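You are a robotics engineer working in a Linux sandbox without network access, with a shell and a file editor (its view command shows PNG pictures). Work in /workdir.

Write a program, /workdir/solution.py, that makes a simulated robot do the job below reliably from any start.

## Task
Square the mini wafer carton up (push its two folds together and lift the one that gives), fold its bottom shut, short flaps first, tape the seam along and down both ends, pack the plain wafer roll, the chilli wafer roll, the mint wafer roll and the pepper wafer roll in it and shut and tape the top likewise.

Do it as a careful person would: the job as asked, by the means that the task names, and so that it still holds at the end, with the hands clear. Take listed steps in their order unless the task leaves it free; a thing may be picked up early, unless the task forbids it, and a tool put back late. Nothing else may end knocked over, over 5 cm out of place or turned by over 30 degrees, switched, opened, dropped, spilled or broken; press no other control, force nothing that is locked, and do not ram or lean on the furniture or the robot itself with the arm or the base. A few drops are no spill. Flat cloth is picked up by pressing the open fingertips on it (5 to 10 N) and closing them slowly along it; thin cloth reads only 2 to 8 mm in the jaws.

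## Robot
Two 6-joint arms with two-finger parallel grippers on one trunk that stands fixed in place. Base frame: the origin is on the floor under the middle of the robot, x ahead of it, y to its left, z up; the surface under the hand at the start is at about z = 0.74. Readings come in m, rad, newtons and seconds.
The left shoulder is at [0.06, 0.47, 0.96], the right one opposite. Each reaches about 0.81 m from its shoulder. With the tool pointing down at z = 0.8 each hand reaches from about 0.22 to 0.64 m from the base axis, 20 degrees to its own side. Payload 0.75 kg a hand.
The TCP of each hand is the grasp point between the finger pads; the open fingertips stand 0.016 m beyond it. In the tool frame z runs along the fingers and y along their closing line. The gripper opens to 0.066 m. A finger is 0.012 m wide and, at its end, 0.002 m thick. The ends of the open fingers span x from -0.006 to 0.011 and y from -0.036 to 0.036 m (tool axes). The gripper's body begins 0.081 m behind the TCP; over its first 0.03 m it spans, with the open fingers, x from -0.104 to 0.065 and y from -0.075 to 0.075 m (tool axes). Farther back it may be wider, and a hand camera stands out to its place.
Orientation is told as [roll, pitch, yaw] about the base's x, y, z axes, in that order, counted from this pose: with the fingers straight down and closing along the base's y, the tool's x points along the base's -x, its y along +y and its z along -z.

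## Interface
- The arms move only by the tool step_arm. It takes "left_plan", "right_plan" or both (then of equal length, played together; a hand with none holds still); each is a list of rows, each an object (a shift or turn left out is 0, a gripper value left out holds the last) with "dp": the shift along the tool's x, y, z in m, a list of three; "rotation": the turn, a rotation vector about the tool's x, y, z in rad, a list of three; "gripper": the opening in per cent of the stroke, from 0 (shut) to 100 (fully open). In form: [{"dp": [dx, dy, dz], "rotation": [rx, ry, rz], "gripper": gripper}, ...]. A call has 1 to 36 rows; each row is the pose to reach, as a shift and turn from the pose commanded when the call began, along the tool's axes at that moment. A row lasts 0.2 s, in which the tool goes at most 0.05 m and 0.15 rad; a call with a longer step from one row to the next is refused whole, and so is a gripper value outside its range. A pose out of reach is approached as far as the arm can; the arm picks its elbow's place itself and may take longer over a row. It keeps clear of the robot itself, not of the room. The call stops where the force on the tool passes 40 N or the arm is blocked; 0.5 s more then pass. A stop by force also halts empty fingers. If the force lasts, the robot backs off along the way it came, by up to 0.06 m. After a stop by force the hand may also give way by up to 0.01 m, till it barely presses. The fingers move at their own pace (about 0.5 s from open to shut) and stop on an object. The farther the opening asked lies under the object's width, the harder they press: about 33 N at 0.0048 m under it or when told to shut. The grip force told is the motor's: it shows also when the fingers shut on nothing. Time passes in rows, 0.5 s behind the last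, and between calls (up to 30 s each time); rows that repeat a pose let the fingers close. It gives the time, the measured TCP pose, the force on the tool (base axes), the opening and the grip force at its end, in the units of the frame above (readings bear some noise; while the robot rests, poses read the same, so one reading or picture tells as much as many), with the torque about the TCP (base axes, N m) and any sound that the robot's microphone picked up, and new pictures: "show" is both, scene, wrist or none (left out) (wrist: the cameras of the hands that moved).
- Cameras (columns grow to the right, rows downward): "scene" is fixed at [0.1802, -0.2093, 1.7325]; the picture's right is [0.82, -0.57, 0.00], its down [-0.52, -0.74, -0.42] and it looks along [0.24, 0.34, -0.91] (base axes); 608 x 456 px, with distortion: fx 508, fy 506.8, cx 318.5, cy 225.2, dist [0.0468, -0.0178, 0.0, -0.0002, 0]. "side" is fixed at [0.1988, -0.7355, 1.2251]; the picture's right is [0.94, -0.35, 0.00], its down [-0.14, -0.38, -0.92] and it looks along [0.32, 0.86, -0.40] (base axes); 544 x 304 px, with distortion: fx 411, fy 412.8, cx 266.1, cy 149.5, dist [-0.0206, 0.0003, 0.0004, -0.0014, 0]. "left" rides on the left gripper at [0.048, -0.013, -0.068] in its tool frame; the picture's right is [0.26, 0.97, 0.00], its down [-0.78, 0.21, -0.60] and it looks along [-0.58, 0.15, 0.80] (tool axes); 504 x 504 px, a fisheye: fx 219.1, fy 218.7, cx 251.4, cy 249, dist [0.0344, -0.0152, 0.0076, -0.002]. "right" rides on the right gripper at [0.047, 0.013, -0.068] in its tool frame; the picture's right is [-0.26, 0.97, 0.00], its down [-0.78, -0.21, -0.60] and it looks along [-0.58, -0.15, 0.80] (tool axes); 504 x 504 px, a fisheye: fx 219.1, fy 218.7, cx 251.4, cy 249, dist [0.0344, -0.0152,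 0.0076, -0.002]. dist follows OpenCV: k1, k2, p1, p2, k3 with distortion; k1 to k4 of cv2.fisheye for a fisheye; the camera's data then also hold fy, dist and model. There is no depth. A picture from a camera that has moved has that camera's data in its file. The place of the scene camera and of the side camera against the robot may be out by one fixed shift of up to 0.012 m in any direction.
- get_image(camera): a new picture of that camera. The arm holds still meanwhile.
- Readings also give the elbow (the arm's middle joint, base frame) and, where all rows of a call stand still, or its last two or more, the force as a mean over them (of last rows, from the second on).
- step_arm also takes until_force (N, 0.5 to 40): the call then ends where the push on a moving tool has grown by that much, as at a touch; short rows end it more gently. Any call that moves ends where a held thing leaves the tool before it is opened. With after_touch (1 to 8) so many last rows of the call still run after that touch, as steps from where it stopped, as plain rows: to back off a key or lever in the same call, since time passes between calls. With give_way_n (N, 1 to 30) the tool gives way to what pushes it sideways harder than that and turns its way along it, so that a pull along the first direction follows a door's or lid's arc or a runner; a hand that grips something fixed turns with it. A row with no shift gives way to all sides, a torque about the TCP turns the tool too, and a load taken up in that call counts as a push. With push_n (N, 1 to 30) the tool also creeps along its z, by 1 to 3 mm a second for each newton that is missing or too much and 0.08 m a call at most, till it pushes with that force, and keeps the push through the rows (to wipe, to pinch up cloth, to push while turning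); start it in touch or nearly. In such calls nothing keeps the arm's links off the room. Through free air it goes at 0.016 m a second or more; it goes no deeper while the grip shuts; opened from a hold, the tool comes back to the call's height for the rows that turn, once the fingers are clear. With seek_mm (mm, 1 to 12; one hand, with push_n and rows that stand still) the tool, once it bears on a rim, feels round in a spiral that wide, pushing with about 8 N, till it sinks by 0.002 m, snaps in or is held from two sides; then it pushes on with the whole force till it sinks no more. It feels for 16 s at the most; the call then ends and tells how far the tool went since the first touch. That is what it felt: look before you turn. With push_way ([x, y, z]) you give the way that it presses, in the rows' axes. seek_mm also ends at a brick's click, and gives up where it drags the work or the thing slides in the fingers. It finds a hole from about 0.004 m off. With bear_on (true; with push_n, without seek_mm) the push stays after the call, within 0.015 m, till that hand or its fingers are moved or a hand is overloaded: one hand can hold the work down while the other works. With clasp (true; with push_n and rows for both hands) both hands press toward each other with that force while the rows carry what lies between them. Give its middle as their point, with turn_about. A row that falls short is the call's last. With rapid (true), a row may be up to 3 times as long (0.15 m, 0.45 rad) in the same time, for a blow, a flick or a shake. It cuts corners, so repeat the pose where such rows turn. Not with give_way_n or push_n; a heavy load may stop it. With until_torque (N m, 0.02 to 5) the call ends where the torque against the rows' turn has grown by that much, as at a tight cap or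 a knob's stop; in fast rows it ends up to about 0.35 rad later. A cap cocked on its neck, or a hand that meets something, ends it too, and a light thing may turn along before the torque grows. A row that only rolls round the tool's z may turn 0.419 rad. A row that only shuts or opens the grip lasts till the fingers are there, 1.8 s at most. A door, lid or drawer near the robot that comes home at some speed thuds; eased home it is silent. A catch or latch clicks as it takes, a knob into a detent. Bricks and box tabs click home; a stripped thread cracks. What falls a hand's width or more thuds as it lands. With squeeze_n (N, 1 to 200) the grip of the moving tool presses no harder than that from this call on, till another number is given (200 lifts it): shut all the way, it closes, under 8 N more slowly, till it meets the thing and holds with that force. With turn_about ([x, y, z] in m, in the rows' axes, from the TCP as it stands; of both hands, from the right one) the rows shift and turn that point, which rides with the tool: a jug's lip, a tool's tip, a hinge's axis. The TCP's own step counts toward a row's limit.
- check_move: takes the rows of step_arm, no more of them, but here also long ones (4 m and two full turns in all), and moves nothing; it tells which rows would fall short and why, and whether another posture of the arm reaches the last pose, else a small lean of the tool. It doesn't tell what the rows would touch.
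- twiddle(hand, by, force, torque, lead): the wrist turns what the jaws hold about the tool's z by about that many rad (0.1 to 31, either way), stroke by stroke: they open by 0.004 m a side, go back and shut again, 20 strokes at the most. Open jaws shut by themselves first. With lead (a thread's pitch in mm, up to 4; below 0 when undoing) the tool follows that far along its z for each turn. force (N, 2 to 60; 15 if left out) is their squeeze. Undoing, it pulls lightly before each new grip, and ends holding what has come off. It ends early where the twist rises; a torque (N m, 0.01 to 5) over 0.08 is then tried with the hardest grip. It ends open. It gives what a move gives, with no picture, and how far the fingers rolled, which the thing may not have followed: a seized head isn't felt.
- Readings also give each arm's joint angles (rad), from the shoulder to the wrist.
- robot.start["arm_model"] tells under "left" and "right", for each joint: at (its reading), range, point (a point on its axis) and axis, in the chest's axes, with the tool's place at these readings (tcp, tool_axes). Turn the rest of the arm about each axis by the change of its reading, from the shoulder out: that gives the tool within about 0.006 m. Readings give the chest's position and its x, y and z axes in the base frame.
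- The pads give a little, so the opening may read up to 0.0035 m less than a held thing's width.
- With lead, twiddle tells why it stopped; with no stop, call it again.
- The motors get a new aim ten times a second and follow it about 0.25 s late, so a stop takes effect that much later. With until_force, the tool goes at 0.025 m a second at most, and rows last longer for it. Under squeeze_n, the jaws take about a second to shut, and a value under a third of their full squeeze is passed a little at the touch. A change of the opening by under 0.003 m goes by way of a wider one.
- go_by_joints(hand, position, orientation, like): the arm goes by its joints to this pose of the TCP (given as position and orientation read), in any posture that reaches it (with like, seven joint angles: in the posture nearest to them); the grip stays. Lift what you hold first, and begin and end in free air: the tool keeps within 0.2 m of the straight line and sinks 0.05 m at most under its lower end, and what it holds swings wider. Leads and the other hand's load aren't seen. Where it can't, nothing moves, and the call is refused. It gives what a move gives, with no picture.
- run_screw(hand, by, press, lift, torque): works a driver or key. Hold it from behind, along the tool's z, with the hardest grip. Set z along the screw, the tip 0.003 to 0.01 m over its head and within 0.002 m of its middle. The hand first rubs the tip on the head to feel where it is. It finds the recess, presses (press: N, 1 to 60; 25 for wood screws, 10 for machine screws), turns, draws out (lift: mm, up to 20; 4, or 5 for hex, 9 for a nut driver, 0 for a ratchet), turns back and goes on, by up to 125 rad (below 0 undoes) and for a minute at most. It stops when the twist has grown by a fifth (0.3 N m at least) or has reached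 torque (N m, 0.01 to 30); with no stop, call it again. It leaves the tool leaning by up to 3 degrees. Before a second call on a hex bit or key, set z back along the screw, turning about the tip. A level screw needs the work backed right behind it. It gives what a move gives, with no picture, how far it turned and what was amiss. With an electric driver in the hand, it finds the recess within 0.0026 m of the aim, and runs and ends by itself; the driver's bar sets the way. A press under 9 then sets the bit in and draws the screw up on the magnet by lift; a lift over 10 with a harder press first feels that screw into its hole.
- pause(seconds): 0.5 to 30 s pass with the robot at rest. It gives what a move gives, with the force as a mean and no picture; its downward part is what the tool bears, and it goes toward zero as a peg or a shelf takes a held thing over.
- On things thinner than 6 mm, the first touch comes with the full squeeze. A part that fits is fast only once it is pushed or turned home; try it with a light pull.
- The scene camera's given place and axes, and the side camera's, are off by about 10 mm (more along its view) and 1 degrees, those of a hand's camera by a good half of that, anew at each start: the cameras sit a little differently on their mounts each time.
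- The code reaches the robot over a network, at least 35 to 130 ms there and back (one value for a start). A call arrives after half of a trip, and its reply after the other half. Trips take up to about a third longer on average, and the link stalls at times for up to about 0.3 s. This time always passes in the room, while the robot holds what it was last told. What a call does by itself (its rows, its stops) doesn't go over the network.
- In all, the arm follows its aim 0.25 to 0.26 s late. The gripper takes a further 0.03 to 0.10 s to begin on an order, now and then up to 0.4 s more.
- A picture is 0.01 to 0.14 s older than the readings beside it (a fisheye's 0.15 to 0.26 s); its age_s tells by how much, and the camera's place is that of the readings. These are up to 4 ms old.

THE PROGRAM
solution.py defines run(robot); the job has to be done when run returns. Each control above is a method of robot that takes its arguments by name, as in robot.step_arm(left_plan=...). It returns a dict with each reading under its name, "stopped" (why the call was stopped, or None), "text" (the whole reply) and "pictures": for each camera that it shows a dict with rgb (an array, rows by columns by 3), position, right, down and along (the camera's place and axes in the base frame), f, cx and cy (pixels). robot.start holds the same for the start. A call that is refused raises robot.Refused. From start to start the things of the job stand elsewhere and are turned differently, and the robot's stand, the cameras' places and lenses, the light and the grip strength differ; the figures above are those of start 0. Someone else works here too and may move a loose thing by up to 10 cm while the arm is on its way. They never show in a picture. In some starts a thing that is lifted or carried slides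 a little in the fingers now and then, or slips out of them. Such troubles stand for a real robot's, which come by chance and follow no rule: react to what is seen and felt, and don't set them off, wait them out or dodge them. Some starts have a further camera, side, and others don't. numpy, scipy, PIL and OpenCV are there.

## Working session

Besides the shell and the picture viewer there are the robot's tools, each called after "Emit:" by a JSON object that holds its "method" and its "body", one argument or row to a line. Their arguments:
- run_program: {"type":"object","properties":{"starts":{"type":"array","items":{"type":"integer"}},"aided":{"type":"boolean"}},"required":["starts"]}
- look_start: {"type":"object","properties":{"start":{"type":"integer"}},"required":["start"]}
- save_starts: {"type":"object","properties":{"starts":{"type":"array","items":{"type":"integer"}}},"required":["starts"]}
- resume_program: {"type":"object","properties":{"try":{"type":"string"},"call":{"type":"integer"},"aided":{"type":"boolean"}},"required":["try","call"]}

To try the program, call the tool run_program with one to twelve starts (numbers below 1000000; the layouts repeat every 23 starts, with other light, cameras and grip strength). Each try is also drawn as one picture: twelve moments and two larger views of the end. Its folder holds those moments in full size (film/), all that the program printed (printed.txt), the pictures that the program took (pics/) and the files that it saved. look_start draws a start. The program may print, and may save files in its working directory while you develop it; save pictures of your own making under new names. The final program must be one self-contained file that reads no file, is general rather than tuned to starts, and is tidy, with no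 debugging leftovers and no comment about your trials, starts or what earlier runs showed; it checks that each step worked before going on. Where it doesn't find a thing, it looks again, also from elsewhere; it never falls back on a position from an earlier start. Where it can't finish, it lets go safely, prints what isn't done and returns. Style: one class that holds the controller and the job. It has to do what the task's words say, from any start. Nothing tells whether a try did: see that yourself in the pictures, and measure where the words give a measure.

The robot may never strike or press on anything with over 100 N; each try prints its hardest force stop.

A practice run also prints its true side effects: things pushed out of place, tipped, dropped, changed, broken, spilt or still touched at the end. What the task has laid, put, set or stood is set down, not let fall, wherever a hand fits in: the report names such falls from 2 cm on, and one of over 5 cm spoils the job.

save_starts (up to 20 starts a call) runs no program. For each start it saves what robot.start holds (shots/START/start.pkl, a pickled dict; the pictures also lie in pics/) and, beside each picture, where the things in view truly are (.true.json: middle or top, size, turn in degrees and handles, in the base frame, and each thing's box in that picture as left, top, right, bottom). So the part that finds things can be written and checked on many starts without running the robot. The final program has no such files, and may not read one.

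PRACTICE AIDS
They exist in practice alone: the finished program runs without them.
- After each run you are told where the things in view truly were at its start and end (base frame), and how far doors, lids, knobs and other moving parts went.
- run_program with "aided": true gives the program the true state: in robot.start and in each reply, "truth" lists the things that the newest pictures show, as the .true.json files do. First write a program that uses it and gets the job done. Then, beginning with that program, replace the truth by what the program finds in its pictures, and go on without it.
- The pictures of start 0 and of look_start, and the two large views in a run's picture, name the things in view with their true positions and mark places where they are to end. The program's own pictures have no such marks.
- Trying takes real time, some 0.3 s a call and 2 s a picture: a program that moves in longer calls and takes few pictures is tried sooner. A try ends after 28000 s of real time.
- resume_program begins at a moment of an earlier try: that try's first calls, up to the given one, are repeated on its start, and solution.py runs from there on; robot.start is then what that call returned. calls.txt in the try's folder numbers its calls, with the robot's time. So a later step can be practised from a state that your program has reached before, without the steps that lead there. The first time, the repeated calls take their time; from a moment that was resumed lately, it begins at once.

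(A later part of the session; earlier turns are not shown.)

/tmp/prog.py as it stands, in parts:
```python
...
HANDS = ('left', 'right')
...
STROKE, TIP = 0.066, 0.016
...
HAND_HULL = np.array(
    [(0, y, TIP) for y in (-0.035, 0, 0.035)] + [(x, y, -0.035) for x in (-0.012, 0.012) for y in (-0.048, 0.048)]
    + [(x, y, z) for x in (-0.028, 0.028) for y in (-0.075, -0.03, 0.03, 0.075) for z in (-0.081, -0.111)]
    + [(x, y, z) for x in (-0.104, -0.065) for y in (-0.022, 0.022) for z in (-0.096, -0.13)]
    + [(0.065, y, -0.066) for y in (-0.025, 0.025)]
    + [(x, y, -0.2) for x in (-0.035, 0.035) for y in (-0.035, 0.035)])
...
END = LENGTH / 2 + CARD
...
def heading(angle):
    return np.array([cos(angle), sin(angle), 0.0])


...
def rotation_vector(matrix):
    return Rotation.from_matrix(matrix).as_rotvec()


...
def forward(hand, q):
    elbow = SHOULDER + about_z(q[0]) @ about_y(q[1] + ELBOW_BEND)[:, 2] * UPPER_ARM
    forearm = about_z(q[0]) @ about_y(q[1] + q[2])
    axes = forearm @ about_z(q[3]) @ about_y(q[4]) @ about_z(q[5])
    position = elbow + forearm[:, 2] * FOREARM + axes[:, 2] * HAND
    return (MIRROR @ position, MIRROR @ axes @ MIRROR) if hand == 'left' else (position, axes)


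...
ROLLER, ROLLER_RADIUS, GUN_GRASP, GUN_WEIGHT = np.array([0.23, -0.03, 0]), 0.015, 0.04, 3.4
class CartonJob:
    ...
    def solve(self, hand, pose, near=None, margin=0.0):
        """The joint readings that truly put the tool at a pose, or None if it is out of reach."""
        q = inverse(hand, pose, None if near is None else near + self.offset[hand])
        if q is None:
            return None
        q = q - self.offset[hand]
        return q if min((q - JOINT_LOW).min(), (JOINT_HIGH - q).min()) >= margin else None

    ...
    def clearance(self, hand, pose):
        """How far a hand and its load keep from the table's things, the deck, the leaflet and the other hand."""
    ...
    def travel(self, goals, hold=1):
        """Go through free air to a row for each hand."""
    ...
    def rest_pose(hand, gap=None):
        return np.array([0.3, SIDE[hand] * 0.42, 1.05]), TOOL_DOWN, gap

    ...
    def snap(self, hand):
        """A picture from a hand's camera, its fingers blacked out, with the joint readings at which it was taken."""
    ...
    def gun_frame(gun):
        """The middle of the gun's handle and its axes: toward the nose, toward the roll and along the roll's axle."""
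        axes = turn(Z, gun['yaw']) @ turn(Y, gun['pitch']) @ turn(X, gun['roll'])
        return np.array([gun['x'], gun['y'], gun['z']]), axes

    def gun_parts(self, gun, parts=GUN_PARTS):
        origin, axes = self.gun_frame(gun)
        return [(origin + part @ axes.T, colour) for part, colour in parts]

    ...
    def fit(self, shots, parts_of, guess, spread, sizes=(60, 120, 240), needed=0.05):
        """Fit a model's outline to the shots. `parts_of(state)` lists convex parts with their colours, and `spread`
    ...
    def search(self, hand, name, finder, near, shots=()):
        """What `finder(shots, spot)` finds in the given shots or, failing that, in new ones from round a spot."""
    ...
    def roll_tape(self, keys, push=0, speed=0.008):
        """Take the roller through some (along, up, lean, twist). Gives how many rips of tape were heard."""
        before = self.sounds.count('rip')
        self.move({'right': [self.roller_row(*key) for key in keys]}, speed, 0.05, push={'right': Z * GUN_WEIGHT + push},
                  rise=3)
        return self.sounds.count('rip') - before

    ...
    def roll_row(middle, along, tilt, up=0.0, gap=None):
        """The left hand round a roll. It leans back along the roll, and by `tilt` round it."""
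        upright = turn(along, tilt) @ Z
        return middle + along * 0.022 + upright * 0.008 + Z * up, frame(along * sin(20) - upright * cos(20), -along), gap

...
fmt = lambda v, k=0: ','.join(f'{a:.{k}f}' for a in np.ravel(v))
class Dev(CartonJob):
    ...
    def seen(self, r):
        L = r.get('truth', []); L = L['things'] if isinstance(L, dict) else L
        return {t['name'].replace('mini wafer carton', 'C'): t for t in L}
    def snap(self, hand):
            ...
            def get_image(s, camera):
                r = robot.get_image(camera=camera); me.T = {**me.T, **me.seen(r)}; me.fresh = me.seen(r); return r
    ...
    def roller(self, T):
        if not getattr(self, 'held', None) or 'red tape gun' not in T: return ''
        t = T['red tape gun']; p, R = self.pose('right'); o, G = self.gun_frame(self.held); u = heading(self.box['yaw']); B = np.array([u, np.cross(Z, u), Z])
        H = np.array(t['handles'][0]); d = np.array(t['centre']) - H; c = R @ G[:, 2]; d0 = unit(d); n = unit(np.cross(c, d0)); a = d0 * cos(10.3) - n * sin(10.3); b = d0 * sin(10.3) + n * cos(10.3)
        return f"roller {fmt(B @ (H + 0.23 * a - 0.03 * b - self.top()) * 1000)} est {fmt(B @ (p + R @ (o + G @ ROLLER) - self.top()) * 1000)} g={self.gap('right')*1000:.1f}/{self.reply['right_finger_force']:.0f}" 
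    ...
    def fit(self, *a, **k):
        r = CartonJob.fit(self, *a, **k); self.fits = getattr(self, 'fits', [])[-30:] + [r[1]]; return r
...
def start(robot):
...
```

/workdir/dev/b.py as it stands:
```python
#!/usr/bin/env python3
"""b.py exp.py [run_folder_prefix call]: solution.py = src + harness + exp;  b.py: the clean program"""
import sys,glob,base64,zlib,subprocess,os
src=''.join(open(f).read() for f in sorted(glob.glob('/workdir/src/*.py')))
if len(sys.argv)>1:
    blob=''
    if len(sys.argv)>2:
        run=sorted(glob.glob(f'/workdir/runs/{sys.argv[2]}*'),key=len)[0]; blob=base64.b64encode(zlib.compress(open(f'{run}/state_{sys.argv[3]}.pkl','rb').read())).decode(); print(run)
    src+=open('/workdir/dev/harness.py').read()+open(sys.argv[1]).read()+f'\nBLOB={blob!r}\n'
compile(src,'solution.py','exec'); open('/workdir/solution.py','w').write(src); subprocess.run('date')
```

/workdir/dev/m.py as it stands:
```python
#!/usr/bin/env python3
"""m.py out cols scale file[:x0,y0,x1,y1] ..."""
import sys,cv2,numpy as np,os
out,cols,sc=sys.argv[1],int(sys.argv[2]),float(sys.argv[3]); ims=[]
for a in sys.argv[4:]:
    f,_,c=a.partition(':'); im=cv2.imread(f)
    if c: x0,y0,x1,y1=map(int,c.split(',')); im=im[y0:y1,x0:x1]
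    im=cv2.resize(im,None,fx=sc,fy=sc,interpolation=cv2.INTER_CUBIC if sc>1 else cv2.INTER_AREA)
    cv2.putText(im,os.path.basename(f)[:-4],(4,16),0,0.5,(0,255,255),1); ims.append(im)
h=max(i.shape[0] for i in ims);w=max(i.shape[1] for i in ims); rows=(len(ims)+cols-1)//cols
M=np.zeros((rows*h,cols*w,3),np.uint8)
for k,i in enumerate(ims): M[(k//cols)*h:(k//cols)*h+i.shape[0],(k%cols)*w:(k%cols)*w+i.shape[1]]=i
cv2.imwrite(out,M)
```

Emit:
{"method": "resume_program", "body": {
  "try": "098_start6",
  "call": 154,
  "aided": true
}}

```text
start 6: the program ran to its end; ended at 383 s after 34 calls; force stops 0; side effects: mixed case back bottom is still touched; tape gun is still touched; picture: runs/101_start6/film.png
truly, at the start (base frame, m): mini wafer carton middle [0.478, 0.049, 0.742], turned -107.0 degrees; plain wafer roll middle [0.341, 0.245, 0.765], turned -95.0 degrees; mini wafer carton inside top [0.445, 0.059, 0.816], turned -107.0 degrees; chilli wafer roll middle [0.451, 0.276, 0.765], turned -87.0 degrees; mint wafer roll middle [0.522, 0.27, 0.765], turned -89.0 degrees; pepper wafer roll middle [0.626, 0.236, 0.765], turned -108.0 degrees; mini wafer carton back bottom flap middle [0.361, -0.066, 0.751], turned to 0.0 degrees (shut 90.0, open 0.0); mini wafer carton back wall middle [0.435, -0.089, 0.751], turned to 178.0 degrees (shut 90.0, open 0.0); mini wafer carton front bottom flap middle [0.404, 0.072, 0.742], turned to 0.0 degrees (shut 90.0, open 0.0); mini wafer carton left bottom flap middle [0.422, 0.116, 0.748], turned to 0.0 degrees (shut 90.0, open 0.0); mini wafer carton back top flap middle [0.509, -0.112, 0.751], turned to 0.0 degrees (shut 90.0, open 0.0); mini wafer carton left wall middle [0.492, 0.095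, 0.748], turned to 2.0 degrees (shut 90.0, open 0.0); mini wafer carton front top flap middle [0.552, 0.026, 0.742], turned to 0.0 degrees (shut 90.0, open 0.0); mini wafer carton left top flap middle [0.563, 0.073, 0.748], turned to 0.0 degrees (shut 90.0, open 0.0); red tape gun middle [0.484, -0.376, 0.769], turned 10.0 degrees
truly, at the end (base frame, m): mini wafer carton middle [0.338, -0.154, 0.854], turned -36.0 degrees; plain wafer roll middle [0.341, 0.245, 0.765], turned -95.0 degrees; mini wafer carton inside top [0.382, -0.094, 0.889], turned -36.0 degrees; chilli wafer roll middle [0.451, 0.276, 0.765], turned -87.0 degrees; mint wafer roll middle [0.522, 0.27, 0.765], turned -89.0 degrees; pepper wafer roll middle [0.626, 0.236, 0.765], turned -108.0 degrees; mini wafer carton back bottom flap middle [0.406, -0.065, 0.894], turned to 90.3 degrees (shut 90.0, open 0.0); mini wafer carton back wall middle [0.428, -0.035, 0.854], turned to 91.2 degrees (shut 90.0, open 0.0); red tape gun middle [0.179, 0.033, 0.959], turned -40.0 degrees; mini wafer carton left bottom flap middle [0.314, -0.045, 0.891], turned to 90.0 degrees (shut 90.0, open 0.0); mini wafer carton front bottom flap middle [0.36, -0.124, 0.894], turned to 90.2 degrees (shut 90.0, open 0.0); mini wafer carton right bottom flap middle [0.452, -0.144, 0.891], turned to 90.0 degrees (shut 90.0, open 0.0); mini wafer carton back top flap middle [0.427, -0.035, 0.776], turned to 0.5 degrees (shut 90.0, open 0.0); mini wafer carton left wall middle [0.284, -0.023, 0.854], turned to 88.9 degrees (shut 90.0, open 0.0); mini wafer carton right wall middle [0.482, -0.166, 0.854], turned to 88.8 degrees (shut 90.0, open 0.0); mini wafer carton left top flap middle [0.284, -0.023, 0.78], turned to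 0.0 degrees (shut 90.0, open 0.0)
truly, parts that move: mini wafer carton back bottom flap turns from 90 (shut) to 0 (open) degrees: 0 at the start, 0 to 90.3 on the way, 90.3 at the end; mini wafer carton back wall turns from 90 (shut) to 0 (open) degrees: 178 at the start, 91.2 to 178 on the way, 91.2 at the end; mini wafer carton front bottom flap turns from 90 (shut) to 0 (open) degrees: 0 at the start, 0 to 90.2 on the way, 90.2 at the end; mini wafer carton left bottom flap turns from 90 (shut) to 0 (open) degrees: 0 at the start, 0 to 90 on the way, 90 at the end; mini wafer carton back top flap turns from 90 (shut) to 0 (open) degrees: 0 at the start, 0 to 0.5 on the way, 0.5 at the end; mini wafer carton left wall turns from 90 (shut) to 0 (open) degrees: 2 at the start, 2 to 88.9 on the way, 88.9 at the end; mini wafer carton front top flap turns from 90 (shut) to 0 (open) degrees: 0 at the start, 0 to 0 on the way, 0 at the end; mini wafer carton left top flap turns from 90 (shut) to 0 (open) degrees: 0 at the start, 0 to 0 on the way, 0 at the end
#155 run |r 283,7,1092 e=-3,1,-10 F=-2,-4,-4 g=22/16 heard: rip, rip, rip
#156 run |r 138,96,992 e=-1,0,-2 F=2,-5,-4 g=22/16 
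#157 run |r 155,86,989 e=7,-4,-5 F=-2,8,-5 g=22/17 
#159 twist -3  roller 138,12,-20 est 129,5,-13 g=22.2/17
   held 0.90 149,39,136 rot 0.1,1.8,4.6 seen roller 133,8,-23 Mz 0.39
#161 run |r 155,86,990 e=7,-4,-5 F=-2,3,-6 g=23/19 
#163 twist -7  roller 138,17,-20 est 124,5,-4 g=23.4/19
   held 0.89 148,50,135 rot -0.8,2.1,7.7 seen roller 132,10,-23 Mz 0.41
#165 run |r 154,86,991 e=7,-3,-4 F=-4,7,-6 g=24/20 
#167 twist -11  roller 138,27,-15 est 122,5,3 g=23.7/20
   held 0.85 151,54,127 rot 1.0,4.9,10.0 seen roller 133,18,-18 Mz 0.65
#169 run |r 153,87,991 e=5,-3,-4 F=-4,5,-6 g=24/20 
#171 twist -15  roller 138,33,-13 est 119,6,12 g=24.1/20
   held 0.85 151,61,125 rot 1.4,5.7,12.2 seen roller 133,22,-15 Mz 0.79
#173 run |r 150,88,992 e=3,-2,-3 F=-4,4,-6 g=25/20 
#175 twist -19  roller 139,40,-9 est 118,5,21 g=25.3/20
   held 0.84 154,64,122 rot 3.5,7.5,13.7 seen roller 130,27,-8 Mz 0.90
#177 run |r 149,88,982 e=1,-2,-3 F=-6,5,-2 g=25/20 
#179 up -0.022  roller 139,42,-16 est 118,5,14 g=25.3/20
   held 0.83 149,68,121 rot 1.4,6.5,15.5 seen roller 134,27,-19 Mz 0.79
#181 run |r 149,88,968 e=1,-2,-2 F=-5,3,-2 g=25/20 
#183 up -0.036  roller 138,41,-27 est 118,5,1 g=25.3/20
   held 0.83 154,63,123 rot 4.2,7.2,13.3 seen roller 129,27,-27 Mz 0.69
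#185 run |r 151,86,962 e=0,-2,-3 F=-5,10,-5 g=25/20 
#187 up -0.047  roller 138,42,-37 est 116,5,-10 g=25.3/20
   held 0.83 150,66,123 rot 2.8,6.3,14.5 seen roller 132,26,-40 Mz 0.70
```

```bash
cd /workdir; cat > dev/see.py <<'EOF'
def see(j,t,adopt=False):
    T=j.seen(j.robot.get_image(camera='scene')); j.n+=1
    s=j.snap('right'); position, axes = forward('right', s['q'] + j.offset['right']); T={**T,**s['T']}
    h,f=j.fit([s],lambda gun:[(position + part @ axes.T, c) for part, c in j.gun_parts(gun)[1:]],j.held,{'x':.01,'z':.01,'pitch':8,'y':.004,'yaw':8,'roll':8})
    o,A=j.gun_frame(h); u=heading(j.box['yaw']); B=np.array([u,np.cross(Z,u),Z]); old=j.held; j.held=h; tr=j.roller(T); G=B@axes@A
    if not adopt: j.held=old
    print(t,tr,f'fit {f:.2f}',fmt((o+A@ROLLER)*1000),'axle',fmt(G[:,2],2),'lean %.0f'%np.degrees(np.arccos(-G[2,0])),'Mz %.2f'%(np.array(j.reply['right_moment'])@axes[:,2]))
    return h
Dev.describe=lambda s,T: ''
EOF
cat dev/see.py > dev/e.py; cat >> dev/e.py <<'EOF'
def run(robot):
    j=start(robot); j.checking=True; j.verbose=True
    ahead, wall = heading(j.box['yaw']), END + ROLLER_RADIUS
    j.roll_tape([(0.03, ROLLER_RADIUS, 11), (END - 0.003, ROLLER_RADIUS, 14)], -Z * 6)
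    K=3
    j.roll_tape([(END + 0.005, 0.027, 20), (wall + 0.008, 0.02, 55, 0, K), (wall + 0.012, -0.012, 64, 0, K)])
    see(j,'round',True)
    for k in range(6):
        r=j.roll_tape([(wall -0.002, -0.014, 64, -5, K)], -ahead * 5, 0.004)
        see(j,f'step {k}',True)
        if r: break
    for up, lean in ((-0.026, 64), (-0.038, 64), (-0.05, 62)):
        j.roll_tape([(wall -0.002, up, lean, -5, K)], -ahead * 5, 0.004); see(j,f'up {up}',True)
EOF
python dev/b.py dev/e.py 098_start6 154
```

```text
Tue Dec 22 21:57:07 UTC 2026
/workdir/runs/098_start6
```

Emit:
{"method": "resume_program", "body": {
  "try": "098_start6",
  "call": 154,
  "aided": true
}}

```text
start 6: the program ran to its end; ended at 378 s after 22 calls; force stops 0; side effects: mixed case back bottom is still touched; tape gun is still touched; picture: runs/102_start6/film.png
truly, at the start (base frame, m): mini wafer carton middle [0.478, 0.049, 0.742], turned -107.0 degrees; plain wafer roll middle [0.341, 0.245, 0.765], turned -95.0 degrees; mini wafer carton inside top [0.445, 0.059, 0.816], turned -107.0 degrees; chilli wafer roll middle [0.451, 0.276, 0.765], turned -87.0 degrees; mint wafer roll middle [0.522, 0.27, 0.765], turned -89.0 degrees; pepper wafer roll middle [0.626, 0.236, 0.765], turned -108.0 degrees; mini wafer carton back bottom flap middle [0.361, -0.066, 0.751], turned to 0.0 degrees (shut 90.0, open 0.0); mini wafer carton back wall middle [0.435, -0.089, 0.751], turned to 178.0 degrees (shut 90.0, open 0.0); mini wafer carton front bottom flap middle [0.404, 0.072, 0.742], turned to 0.0 degrees (shut 90.0, open 0.0); mini wafer carton left bottom flap middle [0.422, 0.116, 0.748], turned to 0.0 degrees (shut 90.0, open 0.0); mini wafer carton back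 top flap middle [0.509, -0.112, 0.751], turned to 0.0 degrees (shut 90.0, open 0.0); mini wafer carton left wall middle [0.492, 0.095, 0.748], turned to 2.0 degrees (shut 90.0, open 0.0); mini wafer carton front top flap middle [0.552, 0.026, 0.742], turned to 0.0 degrees (shut 90.0, open 0.0); mini wafer carton left top flap middle [0.563, 0.073, 0.748], turned to 0.0 degrees (shut 90.0, open 0.0); red tape gun middle [0.484, -0.376, 0.769], turned 10.0 degrees
truly, at the end (base frame, m): mini wafer carton middle [0.338, -0.154, 0.854], turned -36.0 degrees; plain wafer roll middle [0.341, 0.245, 0.765], turned -95.0 degrees; mini wafer carton inside top [0.382, -0.094, 0.889], turned -36.0 degrees; chilli wafer roll middle [0.451, 0.276, 0.765], turned -87.0 degrees; mint wafer roll middle [0.522, 0.27, 0.765], turned -89.0 degrees; pepper wafer roll middle [0.626, 0.236, 0.765], turned -108.0 degrees; mini wafer carton back bottom flap middle [0.406, -0.065, 0.894], turned to 90.3 degrees (shut 90.0, open 0.0); mini wafer carton back wall middle [0.427, -0.035, 0.854], turned to 91.2 degrees (shut 90.0, open 0.0); red tape gun middle [0.195, 0.036, 0.956], turned -36.0 degrees; mini wafer carton left bottom flap middle [0.314, -0.045, 0.891], turned to 90.0 degrees (shut 90.0, open 0.0); mini wafer carton front bottom flap middle [0.36, -0.124, 0.894], turned to 90.2 degrees (shut 90.0, open 0.0); mini wafer carton right bottom flap middle [0.452, -0.144, 0.891], turned to 90.0 degrees (shut 90.0, open 0.0); mini wafer carton back top flap middle [0.427, -0.035, 0.776], turned to 0.5 degrees (shut 90.0, open 0.0); mini wafer carton left wall middle [0.284, -0.023, 0.854], turned to 88.8 degrees (shut 90.0, open 0.0); mini wafer carton right wall middle [0.482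, -0.166, 0.854], turned to 88.8 degrees (shut 90.0, open 0.0); mini wafer carton left top flap middle [0.284, -0.023, 0.78], turned to 0.0 degrees (shut 90.0, open 0.0)
truly, parts that move: mini wafer carton back bottom flap turns from 90 (shut) to 0 (open) degrees: 0 at the start, 0 to 90.3 on the way, 90.3 at the end; mini wafer carton back wall turns from 90 (shut) to 0 (open) degrees: 178 at the start, 91.2 to 178 on the way, 91.2 at the end; mini wafer carton front bottom flap turns from 90 (shut) to 0 (open) degrees: 0 at the start, 0 to 90.2 on the way, 90.2 at the end; mini wafer carton left bottom flap turns from 90 (shut) to 0 (open) degrees: 0 at the start, 0 to 90 on the way, 90 at the end; mini wafer carton back top flap turns from 90 (shut) to 0 (open) degrees: 0 at the start, 0 to 0.5 on the way, 0.5 at the end; mini wafer carton left wall turns from 90 (shut) to 0 (open) degrees: 2 at the start, 2 to 88.8 on the way, 88.8 at the end; mini wafer carton front top flap turns from 90 (shut) to 0 (open) degrees: 0 at the start, 0 to 0 on the way, 0 at the end; mini wafer carton left top flap turns from 90 (shut) to 0 (open) degrees: 0 at the start, 0 to 0 on the way, 0 at the end
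#155 run |r 283,6,1092 e=-3,0,-10 F=-2,-4,-4 g=22/16 heard: rip, rip, rip
#156 run |r 141,100,992 e=-2,-0,-2 F=2,-6,-4 g=22/16 
round roller 161,3,-20 est 152,2,-20 g=22.1/16 fit 0.89 149,30,140 axle -0.02,1.00,-0.03 lean 63 Mz 0.24
#159 run |r 158,88,990 e=7,-4,-5 F=-3,7,-6 g=23/18 
step 0 roller 137,11,-20 est 132,10,-21 g=22.6/18 fit 0.90 150,43,135 axle -0.01,1.00,0.02 lean 63 Mz 0.40
#162 run |r 158,89,990 e=6,-3,-5 F=-3,7,-5 g=23/19 
step 1 roller 139,13,-20 est 135,13,-22 g=23.4/19 fit 0.86 150,55,128 axle 0.01,1.00,0.01 lean 62 Mz 0.57
#165 run |r 156,91,987 e=3,-3,-6 F=-4,9,-6 g=24/20 heard: rip
step 2 roller 138,13,-18 est 132,13,-20 g=24.4/20 fit 0.85 154,61,122 axle 0.02,1.00,0.00 lean 65 Mz 0.72
#168 run |r 153,91,979 e=1,-2,-4 F=-6,8,-5 g=25/20 
up -0.026 roller 138,11,-26 est 130,10,-24 g=24.9/20 fit 0.86 157,60,119 axle -0.01,1.00,0.01 lean 67 Mz 0.78
#171 run |r 155,91,970 e=2,-2,-4 F=-5,7,-6 g=25/20 heard: rip
up -0.038 roller 139,5,-39 est 125,2,-31 g=25.0/20 fit 0.84 159,54,121 axle -0.06,1.00,0.04 lean 68 Mz 0.71
#174 run |r 164,87,965 e=6,-4,-5 F=-2,6,-5 g=25/20 
up -0.05 roller 139,7,-54 est 124,6,-48 g=25.0/20 fit 0.88 160,55,120 axle -0.04,1.00,0.04 lean 65 Mz 0.46
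```

```bash
cd /workdir; cp -r src /tmp/src_098; cat dev/sub.py; grep -n "take_roll\|STOP" runs/098_start23/moves.txt | head -14 | cut -c1-150; grep -n "roll " runs/098_start23/notes.txt | grep -v box | head; grep -n "STOP" runs/098_*/moves.txt | cut -c1-230
```

```text
import glob
def sub(a,b,count=1):
    """replace a by b in whichever src/dev file holds it"""
    fs=[f for f in sorted(glob.glob('/workdir/src/*.py'))+['/workdir/dev/harness.py','/workdir/dev/off.py'] if a in open(f).read()]
    if len(fs)!=1 or (count and open(fs[0]).read().count(a)!=count): print('!!! NO UNIQUE MATCH',fs,a[:90]); return
    s=open(fs[0]).read(); open(fs[0],'w').write(s.replace(a,b))
def span(a,b,new):
    """replace from the start of a up to the start of b"""
    fs=[f for f in sorted(glob.glob('/workdir/src/*.py')) if a in open(f).read()]
    if len(fs)!=1: print('!!! NO UNIQUE MATCH',fs,a[:90]); return
    s=open(fs[0]).read(); i=s.index(a); k=s.index(b,i+1) if b else len(s); open(fs[0],'w').write(s[:i]+new+s[k:])
167:#233 take_gun |r 402,-346,891 e=0,0,0 F=3,-0,-0 g=0/17  STOP stopped in row 16 (right hand): the held thing left the tool; the comm
239:#337 take_roll |l 222,298,816 e=-1,-1,58 F=-1,-0,2 g=66/0 
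240:#338 take_roll |l 223,299,814 e=-0,-0,56 F=-0,0,1 g=0/0 
251:#353 take_roll |l 222,299,817 e=-1,0,59 F=0,-0,2 g=66/0 
252:#354 take_roll |l 222,299,815 e=-0,1,58 F=0,-0,1 g=0/3 
263:#369 take_roll |l 221,299,819 e=-0,0,61 F=0,-0,2 g=66/0 
264:#370 take_roll |l 221,299,817 e=-1,0,59 F=0,0,1 g=0/0 
275:#385 take_roll |l 222,298,816 e=-0,-0,58 F=0,-0,2 g=66/0 
276:#386 take_roll |l 223,299,815 e=-0,-0,57 F=-0,0,1 g=0/1 
287:#401 take_roll |l 222,299,818 e=-0,1,60 F=-0,-0,2 g=66/0 
288:#402 take_roll |l 222,300,817 e=-0,1,59 F=-0,1,1 g=0/0 
299:#417 take_roll |l 224,298,817 e=-0,-1,59 F=0,-1,1 g=66/0 
300:#418 take_roll |l 223,298,816 e=-0,-1,58 F=-0,0,1 g=0/6 
64:#336 roll 0.223 0.272 90.000 0.000 1.000 0
67:#352 roll 0.223 0.271 91.273 -0.022 1.000 0
70:#368 roll 0.222 0.271 90.000 0.000 1.000 0
73:#384 roll 0.223 0.271 90.000 0.000 1.000 0
76:#400 roll 0.223 0.271 91.245 -0.022 1.000 0
79:#416 roll 0.224 0.271 90.000 0.000 1.000 0
82:== pack the plain roll #430 t=952
runs/098_start13/moves.txt:58:#97 shut_flaps |r 405,-127,907 e=0,0,0 F=2,-0,6 g=32/0  STOP stopped in row 15 (right hand): the held thing left the tool; the comm
runs/098_start13/moves.txt:209:#313 shut_flaps |r 408,-61,835 e=0,0,0 F=2,1,5 g=33/0  STOP stopped in row 14 (right hand): the held thing left the tool; the comm
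runs/098_start14/moves.txt:287:#401 shut_flaps |r 413,-67,836 e=0,0,0 F=1,0,6 g=31/1  STOP stopped in row 14 (right hand): the held thing left the tool; the comm
runs/098_start23/moves.txt:167:#233 take_gun |r 402,-346,891 e=0,0,0 F=3,-0,-0 g=0/17  STOP stopped in row 16 (right hand): the held thing left the tool; the comm
runs/098_start26/moves.txt:151:#228 travel |l 413,174,928 e=0,0,0 F=2,-4,0 g=29/0 heard: thud STOP stopped in row 7 (left hand): the held thing left the tool; the comman
runs/098_start26/moves.txt:157:#235 return_roll |l 382,292,792 e=0,0,0 F=-0,0,6 g=4/1  STOP stopped in row 14 (left hand): the force on the tool passed its limit 
runs/098_start28/moves.txt:246:#368 shut_flaps |r 417,-65,836 e=0,0,0 F=-0,-2,6 g=33/1  STOP stopped in row 14 (right hand): the held thing left the tool; the comm
runs/098_start6/moves.txt:271:#376 take_roll |l 635,264,760 e=0,0,0 F=-8,4,6 g=66/0  STOP stopped in row 13 (left hand): the force on the tool changed by as muc
runs/098_start6/moves.txt:299:#419 shut_flaps |r 413,-60,837 e=0,0,0 F=1,-2,6 g=32/1  STOP stopped in row 14 (right hand): the held thing left the tool; the comm
```

```bash
cd /workdir; cat > dev/e.py <<'EOF'
def run(robot):
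    j=start(robot); j.checking=True
    j.travel({h:j.rest_pose(h,STROKE) for h in HANDS})
    def probe(hand,rows):
        p,A=j.sent[hand]; plan=[]
        for row in rows:
            q=j.solve(hand,row)
            if q is None: return 'noIK'
            c=forward(hand,q); plan.append({'dp':(A.T@(c[0]-p)).tolist(),'rotation':rotation_vector(A.T@c[1]).tolist()})
        return robot.check_move(**{hand+'_plan':plan})
    r=probe('left',[j.roll_row(np.array([0.223,0.271,0.765]),Y,0,up) for up in (0.1,0.08,0.06,0.04,0.02,0)])
    print({k:v for k,v in r.items() if k!='pictures'})
    r=probe('left',[j.roll_row(np.array([0.3,0.271,0.765]),Y,0,up) for up in (0.1,0)])
    print(r['text'])
EOF
python dev/b.py dev/e.py; python dev/m.py /tmp/a.png 1 1.2 start0/pics/000_scene.png
```

```text
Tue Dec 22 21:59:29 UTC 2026
```

Emit:
{"method": "run_program", "body": {
  "starts": [23],
  "aided": true
}}

```text
start 23: the program ran to its end; ended at 5 s after 5 calls; force stops 0; side effects: none; picture: runs/103_start23/film.png
truly, at the start (base frame, m): mini wafer carton middle [0.469, 0.064, 0.742], turned -104.0 degrees; plain wafer roll middle [0.23, 0.271, 0.765], turned -89.0 degrees; mini wafer carton inside top [0.435, 0.072, 0.816], turned -104.0 degrees; chilli wafer roll middle [0.305, 0.28, 0.765], turned -93.0 degrees; mint wafer roll middle [0.423, 0.352, 0.765], turned -86.0 degrees; pepper wafer roll middle [0.518, 0.318, 0.765], turned -118.0 degrees; mini wafer carton back bottom flap middle [0.358, -0.058, 0.751], turned to 0.0 degrees (shut 90.0, open 0.0); mini wafer carton front bottom flap middle [0.393, 0.083, 0.742], turned to 0.0 degrees (shut 90.0, open 0.0); mini wafer carton right bottom flap middle [0.35, -0.105, 0.744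], turned to -0.0 degrees (shut 90.0, open 0.0); mini wafer carton back wall middle [0.433, -0.077, 0.751], turned to 178.0 degrees (shut 90.0, open 0.0); mini wafer carton left bottom flap middle [0.409, 0.128, 0.748], turned to 0.0 degrees (shut 90.0, open 0.0); mini wafer carton left wall middle [0.48, 0.11, 0.748], turned to 2.0 degrees (shut 90.0, open 0.0); mini wafer carton back top flap middle [0.508, -0.096, 0.751], turned to 0.0 degrees (shut 90.0, open 0.0); mini wafer carton front top flap middle [0.544, 0.044, 0.742], turned to 0.0 degrees (shut 90.0, open 0.0); mini wafer carton left top flap middle [0.552, 0.092, 0.748], turned to 0.0 degrees (shut 90.0, open 0.0); red tape gun middle [0.384, -0.326, 0.769], turned 10.0 degrees
truly, at the end (base frame, m): mini wafer carton middle [0.469, 0.064, 0.742], turned -104.0 degrees; plain wafer roll middle [0.23, 0.271, 0.765], turned -89.0 degrees; mini wafer carton inside top [0.435, 0.072, 0.816], turned -104.0 degrees; chilli wafer roll middle [0.305, 0.28, 0.765], turned -93.0 degrees; mint wafer roll middle [0.423, 0.352, 0.765], turned -86.0 degrees; pepper wafer roll middle [0.518, 0.318, 0.765], turned -118.0 degrees; red tape gun middle [0.384, -0.326, 0.769], turned 10.0 degrees; mini wafer carton left bottom flap middle [0.409, 0.128, 0.748], turned to 0.0 degrees (shut 90.0, open 0.0); mini wafer carton right bottom flap middle [0.35, -0.105, 0.744], turned to -0.0 degrees (shut 90.0, open 0.0); mini wafer carton right wall middle [0.421, -0.123, 0.744], turned to 2.0 degrees (shut 90.0, open 0.0)
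truly, parts that move: mini wafer carton back bottom flap turns from 90 (shut) to 0 (open) degrees: 0 at the start, 0 to 0 on the way, 0 at the end; mini wafer carton front bottom flap turns from 90 (shut) to 0 (open) degrees: 0 at the start, 0 to 0 on the way, 0 at the end; mini wafer carton right bottom flap turns from 90 (shut) to 0 (open) degrees: -0 at the start, -0 to -0 on the way, -0 at the end; mini wafer carton back wall turns from 90 (shut) to 0 (open) degrees: 178 at the start, 178 to 178 on the way, 178 at the end; mini wafer carton left bottom flap turns from 90 (shut) to 0 (open) degrees: 0 at the start, 0 to 0 on the way, 0 at the end; mini wafer carton left wall turns from 90 (shut) to 0 (open) degrees: 2 at the start, 2 to 2 on the way, 2 at the end; mini wafer carton back top flap turns from 90 (shut) to 0 (open) degrees: 0 at the start, 0 to 0 on the way, 0 at the end; mini wafer carton front top flap turns from 90 (shut) to 0 (open) degrees: 0 at the start, 0 to 0 on the way, 0 at the end
{'stopped': None, 'text': "left hand would fall short: row 4, 5, 6 (row 4: the arm would meet the robot's body; short by 0.018 m and 0.0 rad; no clear posture reaches the last pose from here; it does with the tool turned by [-0.367, 0.349, 0.122] rad about the base axes)", 'left hand would fall short': "row 4, 5, 6 (row 4: the arm would meet the robot's body; short by 0.018 m and 0.0 rad; no clear posture reaches the last pose from here; it does with the tool turned by [-0.367, 0.349, 0.122] rad about the base axes)", 'truth': [{'name': 'mini wafer carton', 'centre': [0.469, 0.064, 0.742], 'size': [0.24, 0.081, 0.004], 'yaw': -104.0, 'tilt': 0, 'foot_top_z': [0.74, 0.743]}, {'name': 'plain wafer roll', 'centre': [0.23, 0.271, 0.765], 'size': [0.102, 0.052, 0.05], 'yaw':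 -89.0, 'tilt': 0, 'foot_top_z': [0.74, 0.79]}, {'name': 'mini wafer carton inside', 'top': [0.435, 0.072, 0.816], 'size': [0.228, 0.133], 'yaw': -104.0}, {'name': 'chilli wafer roll', 'centre': [0.305, 0.28, 0.765], 'size': [0.102, 0.052, 0.05], 'yaw': -93.0, 'tilt': 0, 'foot_top_z': [0.74, 0.79]}, {'name': 'mint wafer roll', 'centre': [0.423, 0.352, 0.765], 'size': [0.102, 0.052, 0.05], 'yaw': -86.0, 'tilt': 0, 'foot_top_z': [0.74, 0.79]}, {'name': 'pepper wafer roll', 'centre': [0.518, 0.318, 0.765], 'size': [0.102, 0.052, 0.05], 'yaw': -118.0, 'tilt': 0, 'foot_top_z': [0.74, 0.79]}, {'name': 'red tape gun', 'centre': [0.384, -0.326, 0.769], 'size': [0.307, 0.125, 0.058], 'yaw': 10.0, 'tilt': 0, 'foot_top_z': [0.74, 0.798], 'handles': [[0.295, -0.359, 0.769]]}, {'name': 'mini wafer carton left bottom flap', 'centre': [0.409, 0.128, 0.748], 'handles': [[0.376, 0.113, 0.749]], 'moves': 'turns', 'axis': [-0.25, -0.97, 0.03], 'pivot': [0.445, 0.119, 0.748], 'now': 0.0, 'shut_open': [90.0, 0.0]}, {'name': 'mini wafer carton right bottom flap', 'centre': [0.35, -0.105, 0.744], 'handles': [[0.328, -0.075, 0.743]], 'moves': 'turns', 'axis': [0.25, 0.97, -0.03], 'pivot': [0.385, -0.114, 0.744], 'now': -0.0, 'shut_open': [90.0, 0.0]}]}
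every row is in reach
```

View /tmp/a.png

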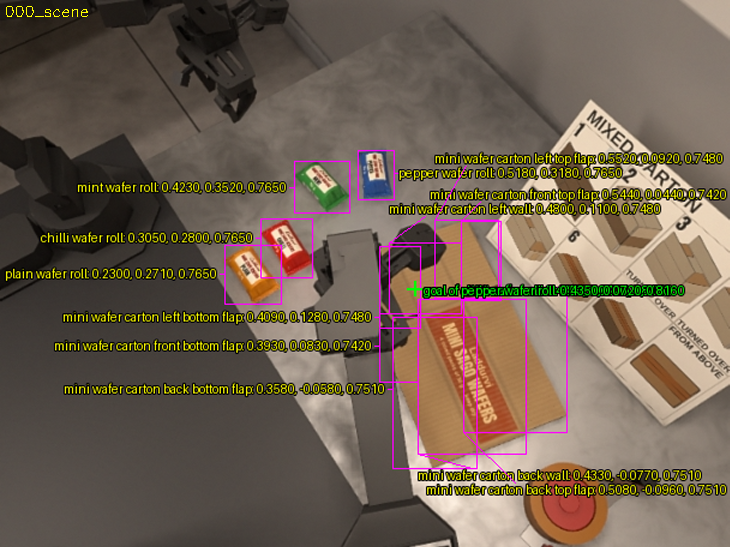

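```bash
cd /workdir; cat > dev/e.py <<'EOF'
def run(robot):
    j=start(robot); j.checking=True
    j.travel({h:j.rest_pose(h,STROKE) for h in HANDS})
    def probe(hand,rows):
        p,A=j.sent[hand]; plan=[]
        for row in rows:
            q=j.solve(hand,row)
            if q is None: return 'noIK'
            c=forward(hand,q); plan.append({'dp':(A.T@(c[0]-p)).tolist(),'rotation':rotation_vector(A.T@c[1]).tolist()})
        return robot.check_move(**{hand+'_plan':plan})['text']
    import re
    for y in (0.22,0.33):
      for x in (0.19,0.21,0.23,0.25):
        out=f'{x} {y}: '
        for al in (Y,-Y):
          for tilt in (0,12,24,36):
            rows=[j.roll_row(np.array([x,y,0.765]),al,tilt*al[1],up) for up in (0.12,0)]
            t=probe('left',rows); P=rows[1][0]+HAND_HULL@rows[1][1].T
            m=re.search(r'short by ([\d.]+)',t)
            out+=f" {j.clearance('left',rows[1])[1]*1000:.0f}:"+('ok' if 'every row' in t else ('B' if 'body' in t else 'x')+(m[1][2:] if m else ''))
          out+=' |'
        print(out)
EOF
python dev/b.py dev/e.py
```

```text
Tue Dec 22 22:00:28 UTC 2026
```

Emit:
{"method": "run_program", "body": {
  "starts": [23],
  "aided": true
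}}

```text
start 23: the program ran to its end; ended at 10 s after 67 calls; force stops 0; side effects: none; picture: runs/104_start23/film.png
truly, at the start (base frame, m): mini wafer carton middle [0.469, 0.064, 0.742], turned -104.0 degrees; plain wafer roll middle [0.23, 0.271, 0.765], turned -89.0 degrees; mini wafer carton inside top [0.435, 0.072, 0.816], turned -104.0 degrees; chilli wafer roll middle [0.305, 0.28, 0.765], turned -93.0 degrees; mint wafer roll middle [0.423, 0.352, 0.765], turned -86.0 degrees; pepper wafer roll middle [0.518, 0.318, 0.765], turned -118.0 degrees; mini wafer carton back bottom flap middle [0.358, -0.058, 0.751], turned to 0.0 degrees (shut 90.0, open 0.0); mini wafer carton front bottom flap middle [0.393, 0.083, 0.742], turned to 0.0 degrees (shut 90.0, open 0.0); mini wafer carton right bottom flap middle [0.35, -0.105, 0.744], turned to -0.0 degrees (shut 90.0, open 0.0); mini wafer carton back wall middle [0.433, -0.077, 0.751], turned to 178.0 degrees (shut 90.0, open 0.0); mini wafer carton left bottom flap middle [0.409, 0.128, 0.748], turned to 0.0 degrees (shut 90.0, open 0.0); mini wafer carton left wall middle [0.48, 0.11, 0.748], turned to 2.0 degrees (shut 90.0, open 0.0); mini wafer carton back top flap middle [0.508, -0.096, 0.751], turned to 0.0 degrees (shut 90.0, open 0.0); mini wafer carton front top flap middle [0.544, 0.044, 0.742], turned to 0.0 degrees (shut 90.0, open 0.0); mini wafer carton left top flap middle [0.552, 0.092, 0.748], turned to 0.0 degrees (shut 90.0, open 0.0); red tape gun middle [0.384, -0.326, 0.769], turned 10.0 degrees
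truly, at the end (base frame, m): mini wafer carton middle [0.469, 0.064, 0.742], turned -104.0 degrees; plain wafer roll middle [0.23, 0.271, 0.765], turned -89.0 degrees; mini wafer carton inside top [0.435, 0.072, 0.816], turned -104.0 degrees; chilli wafer roll middle [0.305, 0.28, 0.765], turned -93.0 degrees; mint wafer roll middle [0.423, 0.352, 0.765], turned -86.0 degrees; pepper wafer roll middle [0.518, 0.318, 0.765], turned -118.0 degrees; red tape gun middle [0.384, -0.326, 0.769], turned 10.0 degrees; mini wafer carton left bottom flap middle [0.409, 0.128, 0.748], turned to 0.0 degrees (shut 90.0, open 0.0); mini wafer carton right bottom flap middle [0.35, -0.105, 0.744], turned to -0.0 degrees (shut 90.0, open 0.0); mini wafer carton right wall middle [0.421, -0.123, 0.744], turned to 2.0 degrees (shut 90.0, open 0.0)
truly, parts that move: mini wafer carton back bottom flap turns from 90 (shut) to 0 (open) degrees: 0 at the start, 0 to 0 on the way, 0 at the end; mini wafer carton front bottom flap turns from 90 (shut) to 0 (open) degrees: 0 at the start, 0 to 0 on the way, 0 at the end; mini wafer carton right bottom flap turns from 90 (shut) to 0 (open) degrees: -0 at the start, -0 to -0 on the way, -0 at the end; mini wafer carton back wall turns from 90 (shut) to 0 (open) degrees: 178 at the start, 178 to 178 on the way, 178 at the end; mini wafer carton left bottom flap turns from 90 (shut) to 0 (open) degrees: 0 at the start, 0 to 0 on the way, 0 at the end; mini wafer carton left wall turns from 90 (shut) to 0 (open) degrees: 2 at the start, 2 to 2 on the way, 2 at the end; mini wafer carton back top flap turns from 90 (shut) to 0 (open) degrees: 0 at the start, 0 to 0 on the way, 0 at the end; mini wafer carton front top flap turns from 90 (shut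) to 0 (open) degrees: 0 at the start, 0 to 0 on the way, 0 at the end
0.19 0.22:  -23:B082 -14:B075 -10:B068 -7:B061 | -23:B082 -14:B075 -10:B068 -7:B061 |
0.21 0.22:  -3:B082 6:B074 10:B067 13:B06 | -3:B082 6:B074 10:B067 13:B059 |
0.23 0.22:  5:B045 19:ok 29:ok 33:ok | 5:B046 19:ok 29:ok 33:ok |
0.25 0.22:  10:ok 27:ok 47:ok 53:ok | 10:ok 27:ok 47:ok 53:ok |
0.19 0.33:  -23:B082 -14:B074 -10:B068 -7:B061 | -23:B082 -14:B074 -10:B068 -7:B061 |
0.21 0.33:  -3:B082 6:B074 10:B067 13:B06 | -3:B082 6:B074 10:B067 13:B06 |
0.23 0.33:  5:B045 19:ok 29:ok 33:ok | 5:B046 19:ok 29:ok 33:ok |
0.25 0.33:  10:ok 27:ok 47:ok 53:ok | 10:ok 27:ok 47:ok 53:ok |
```

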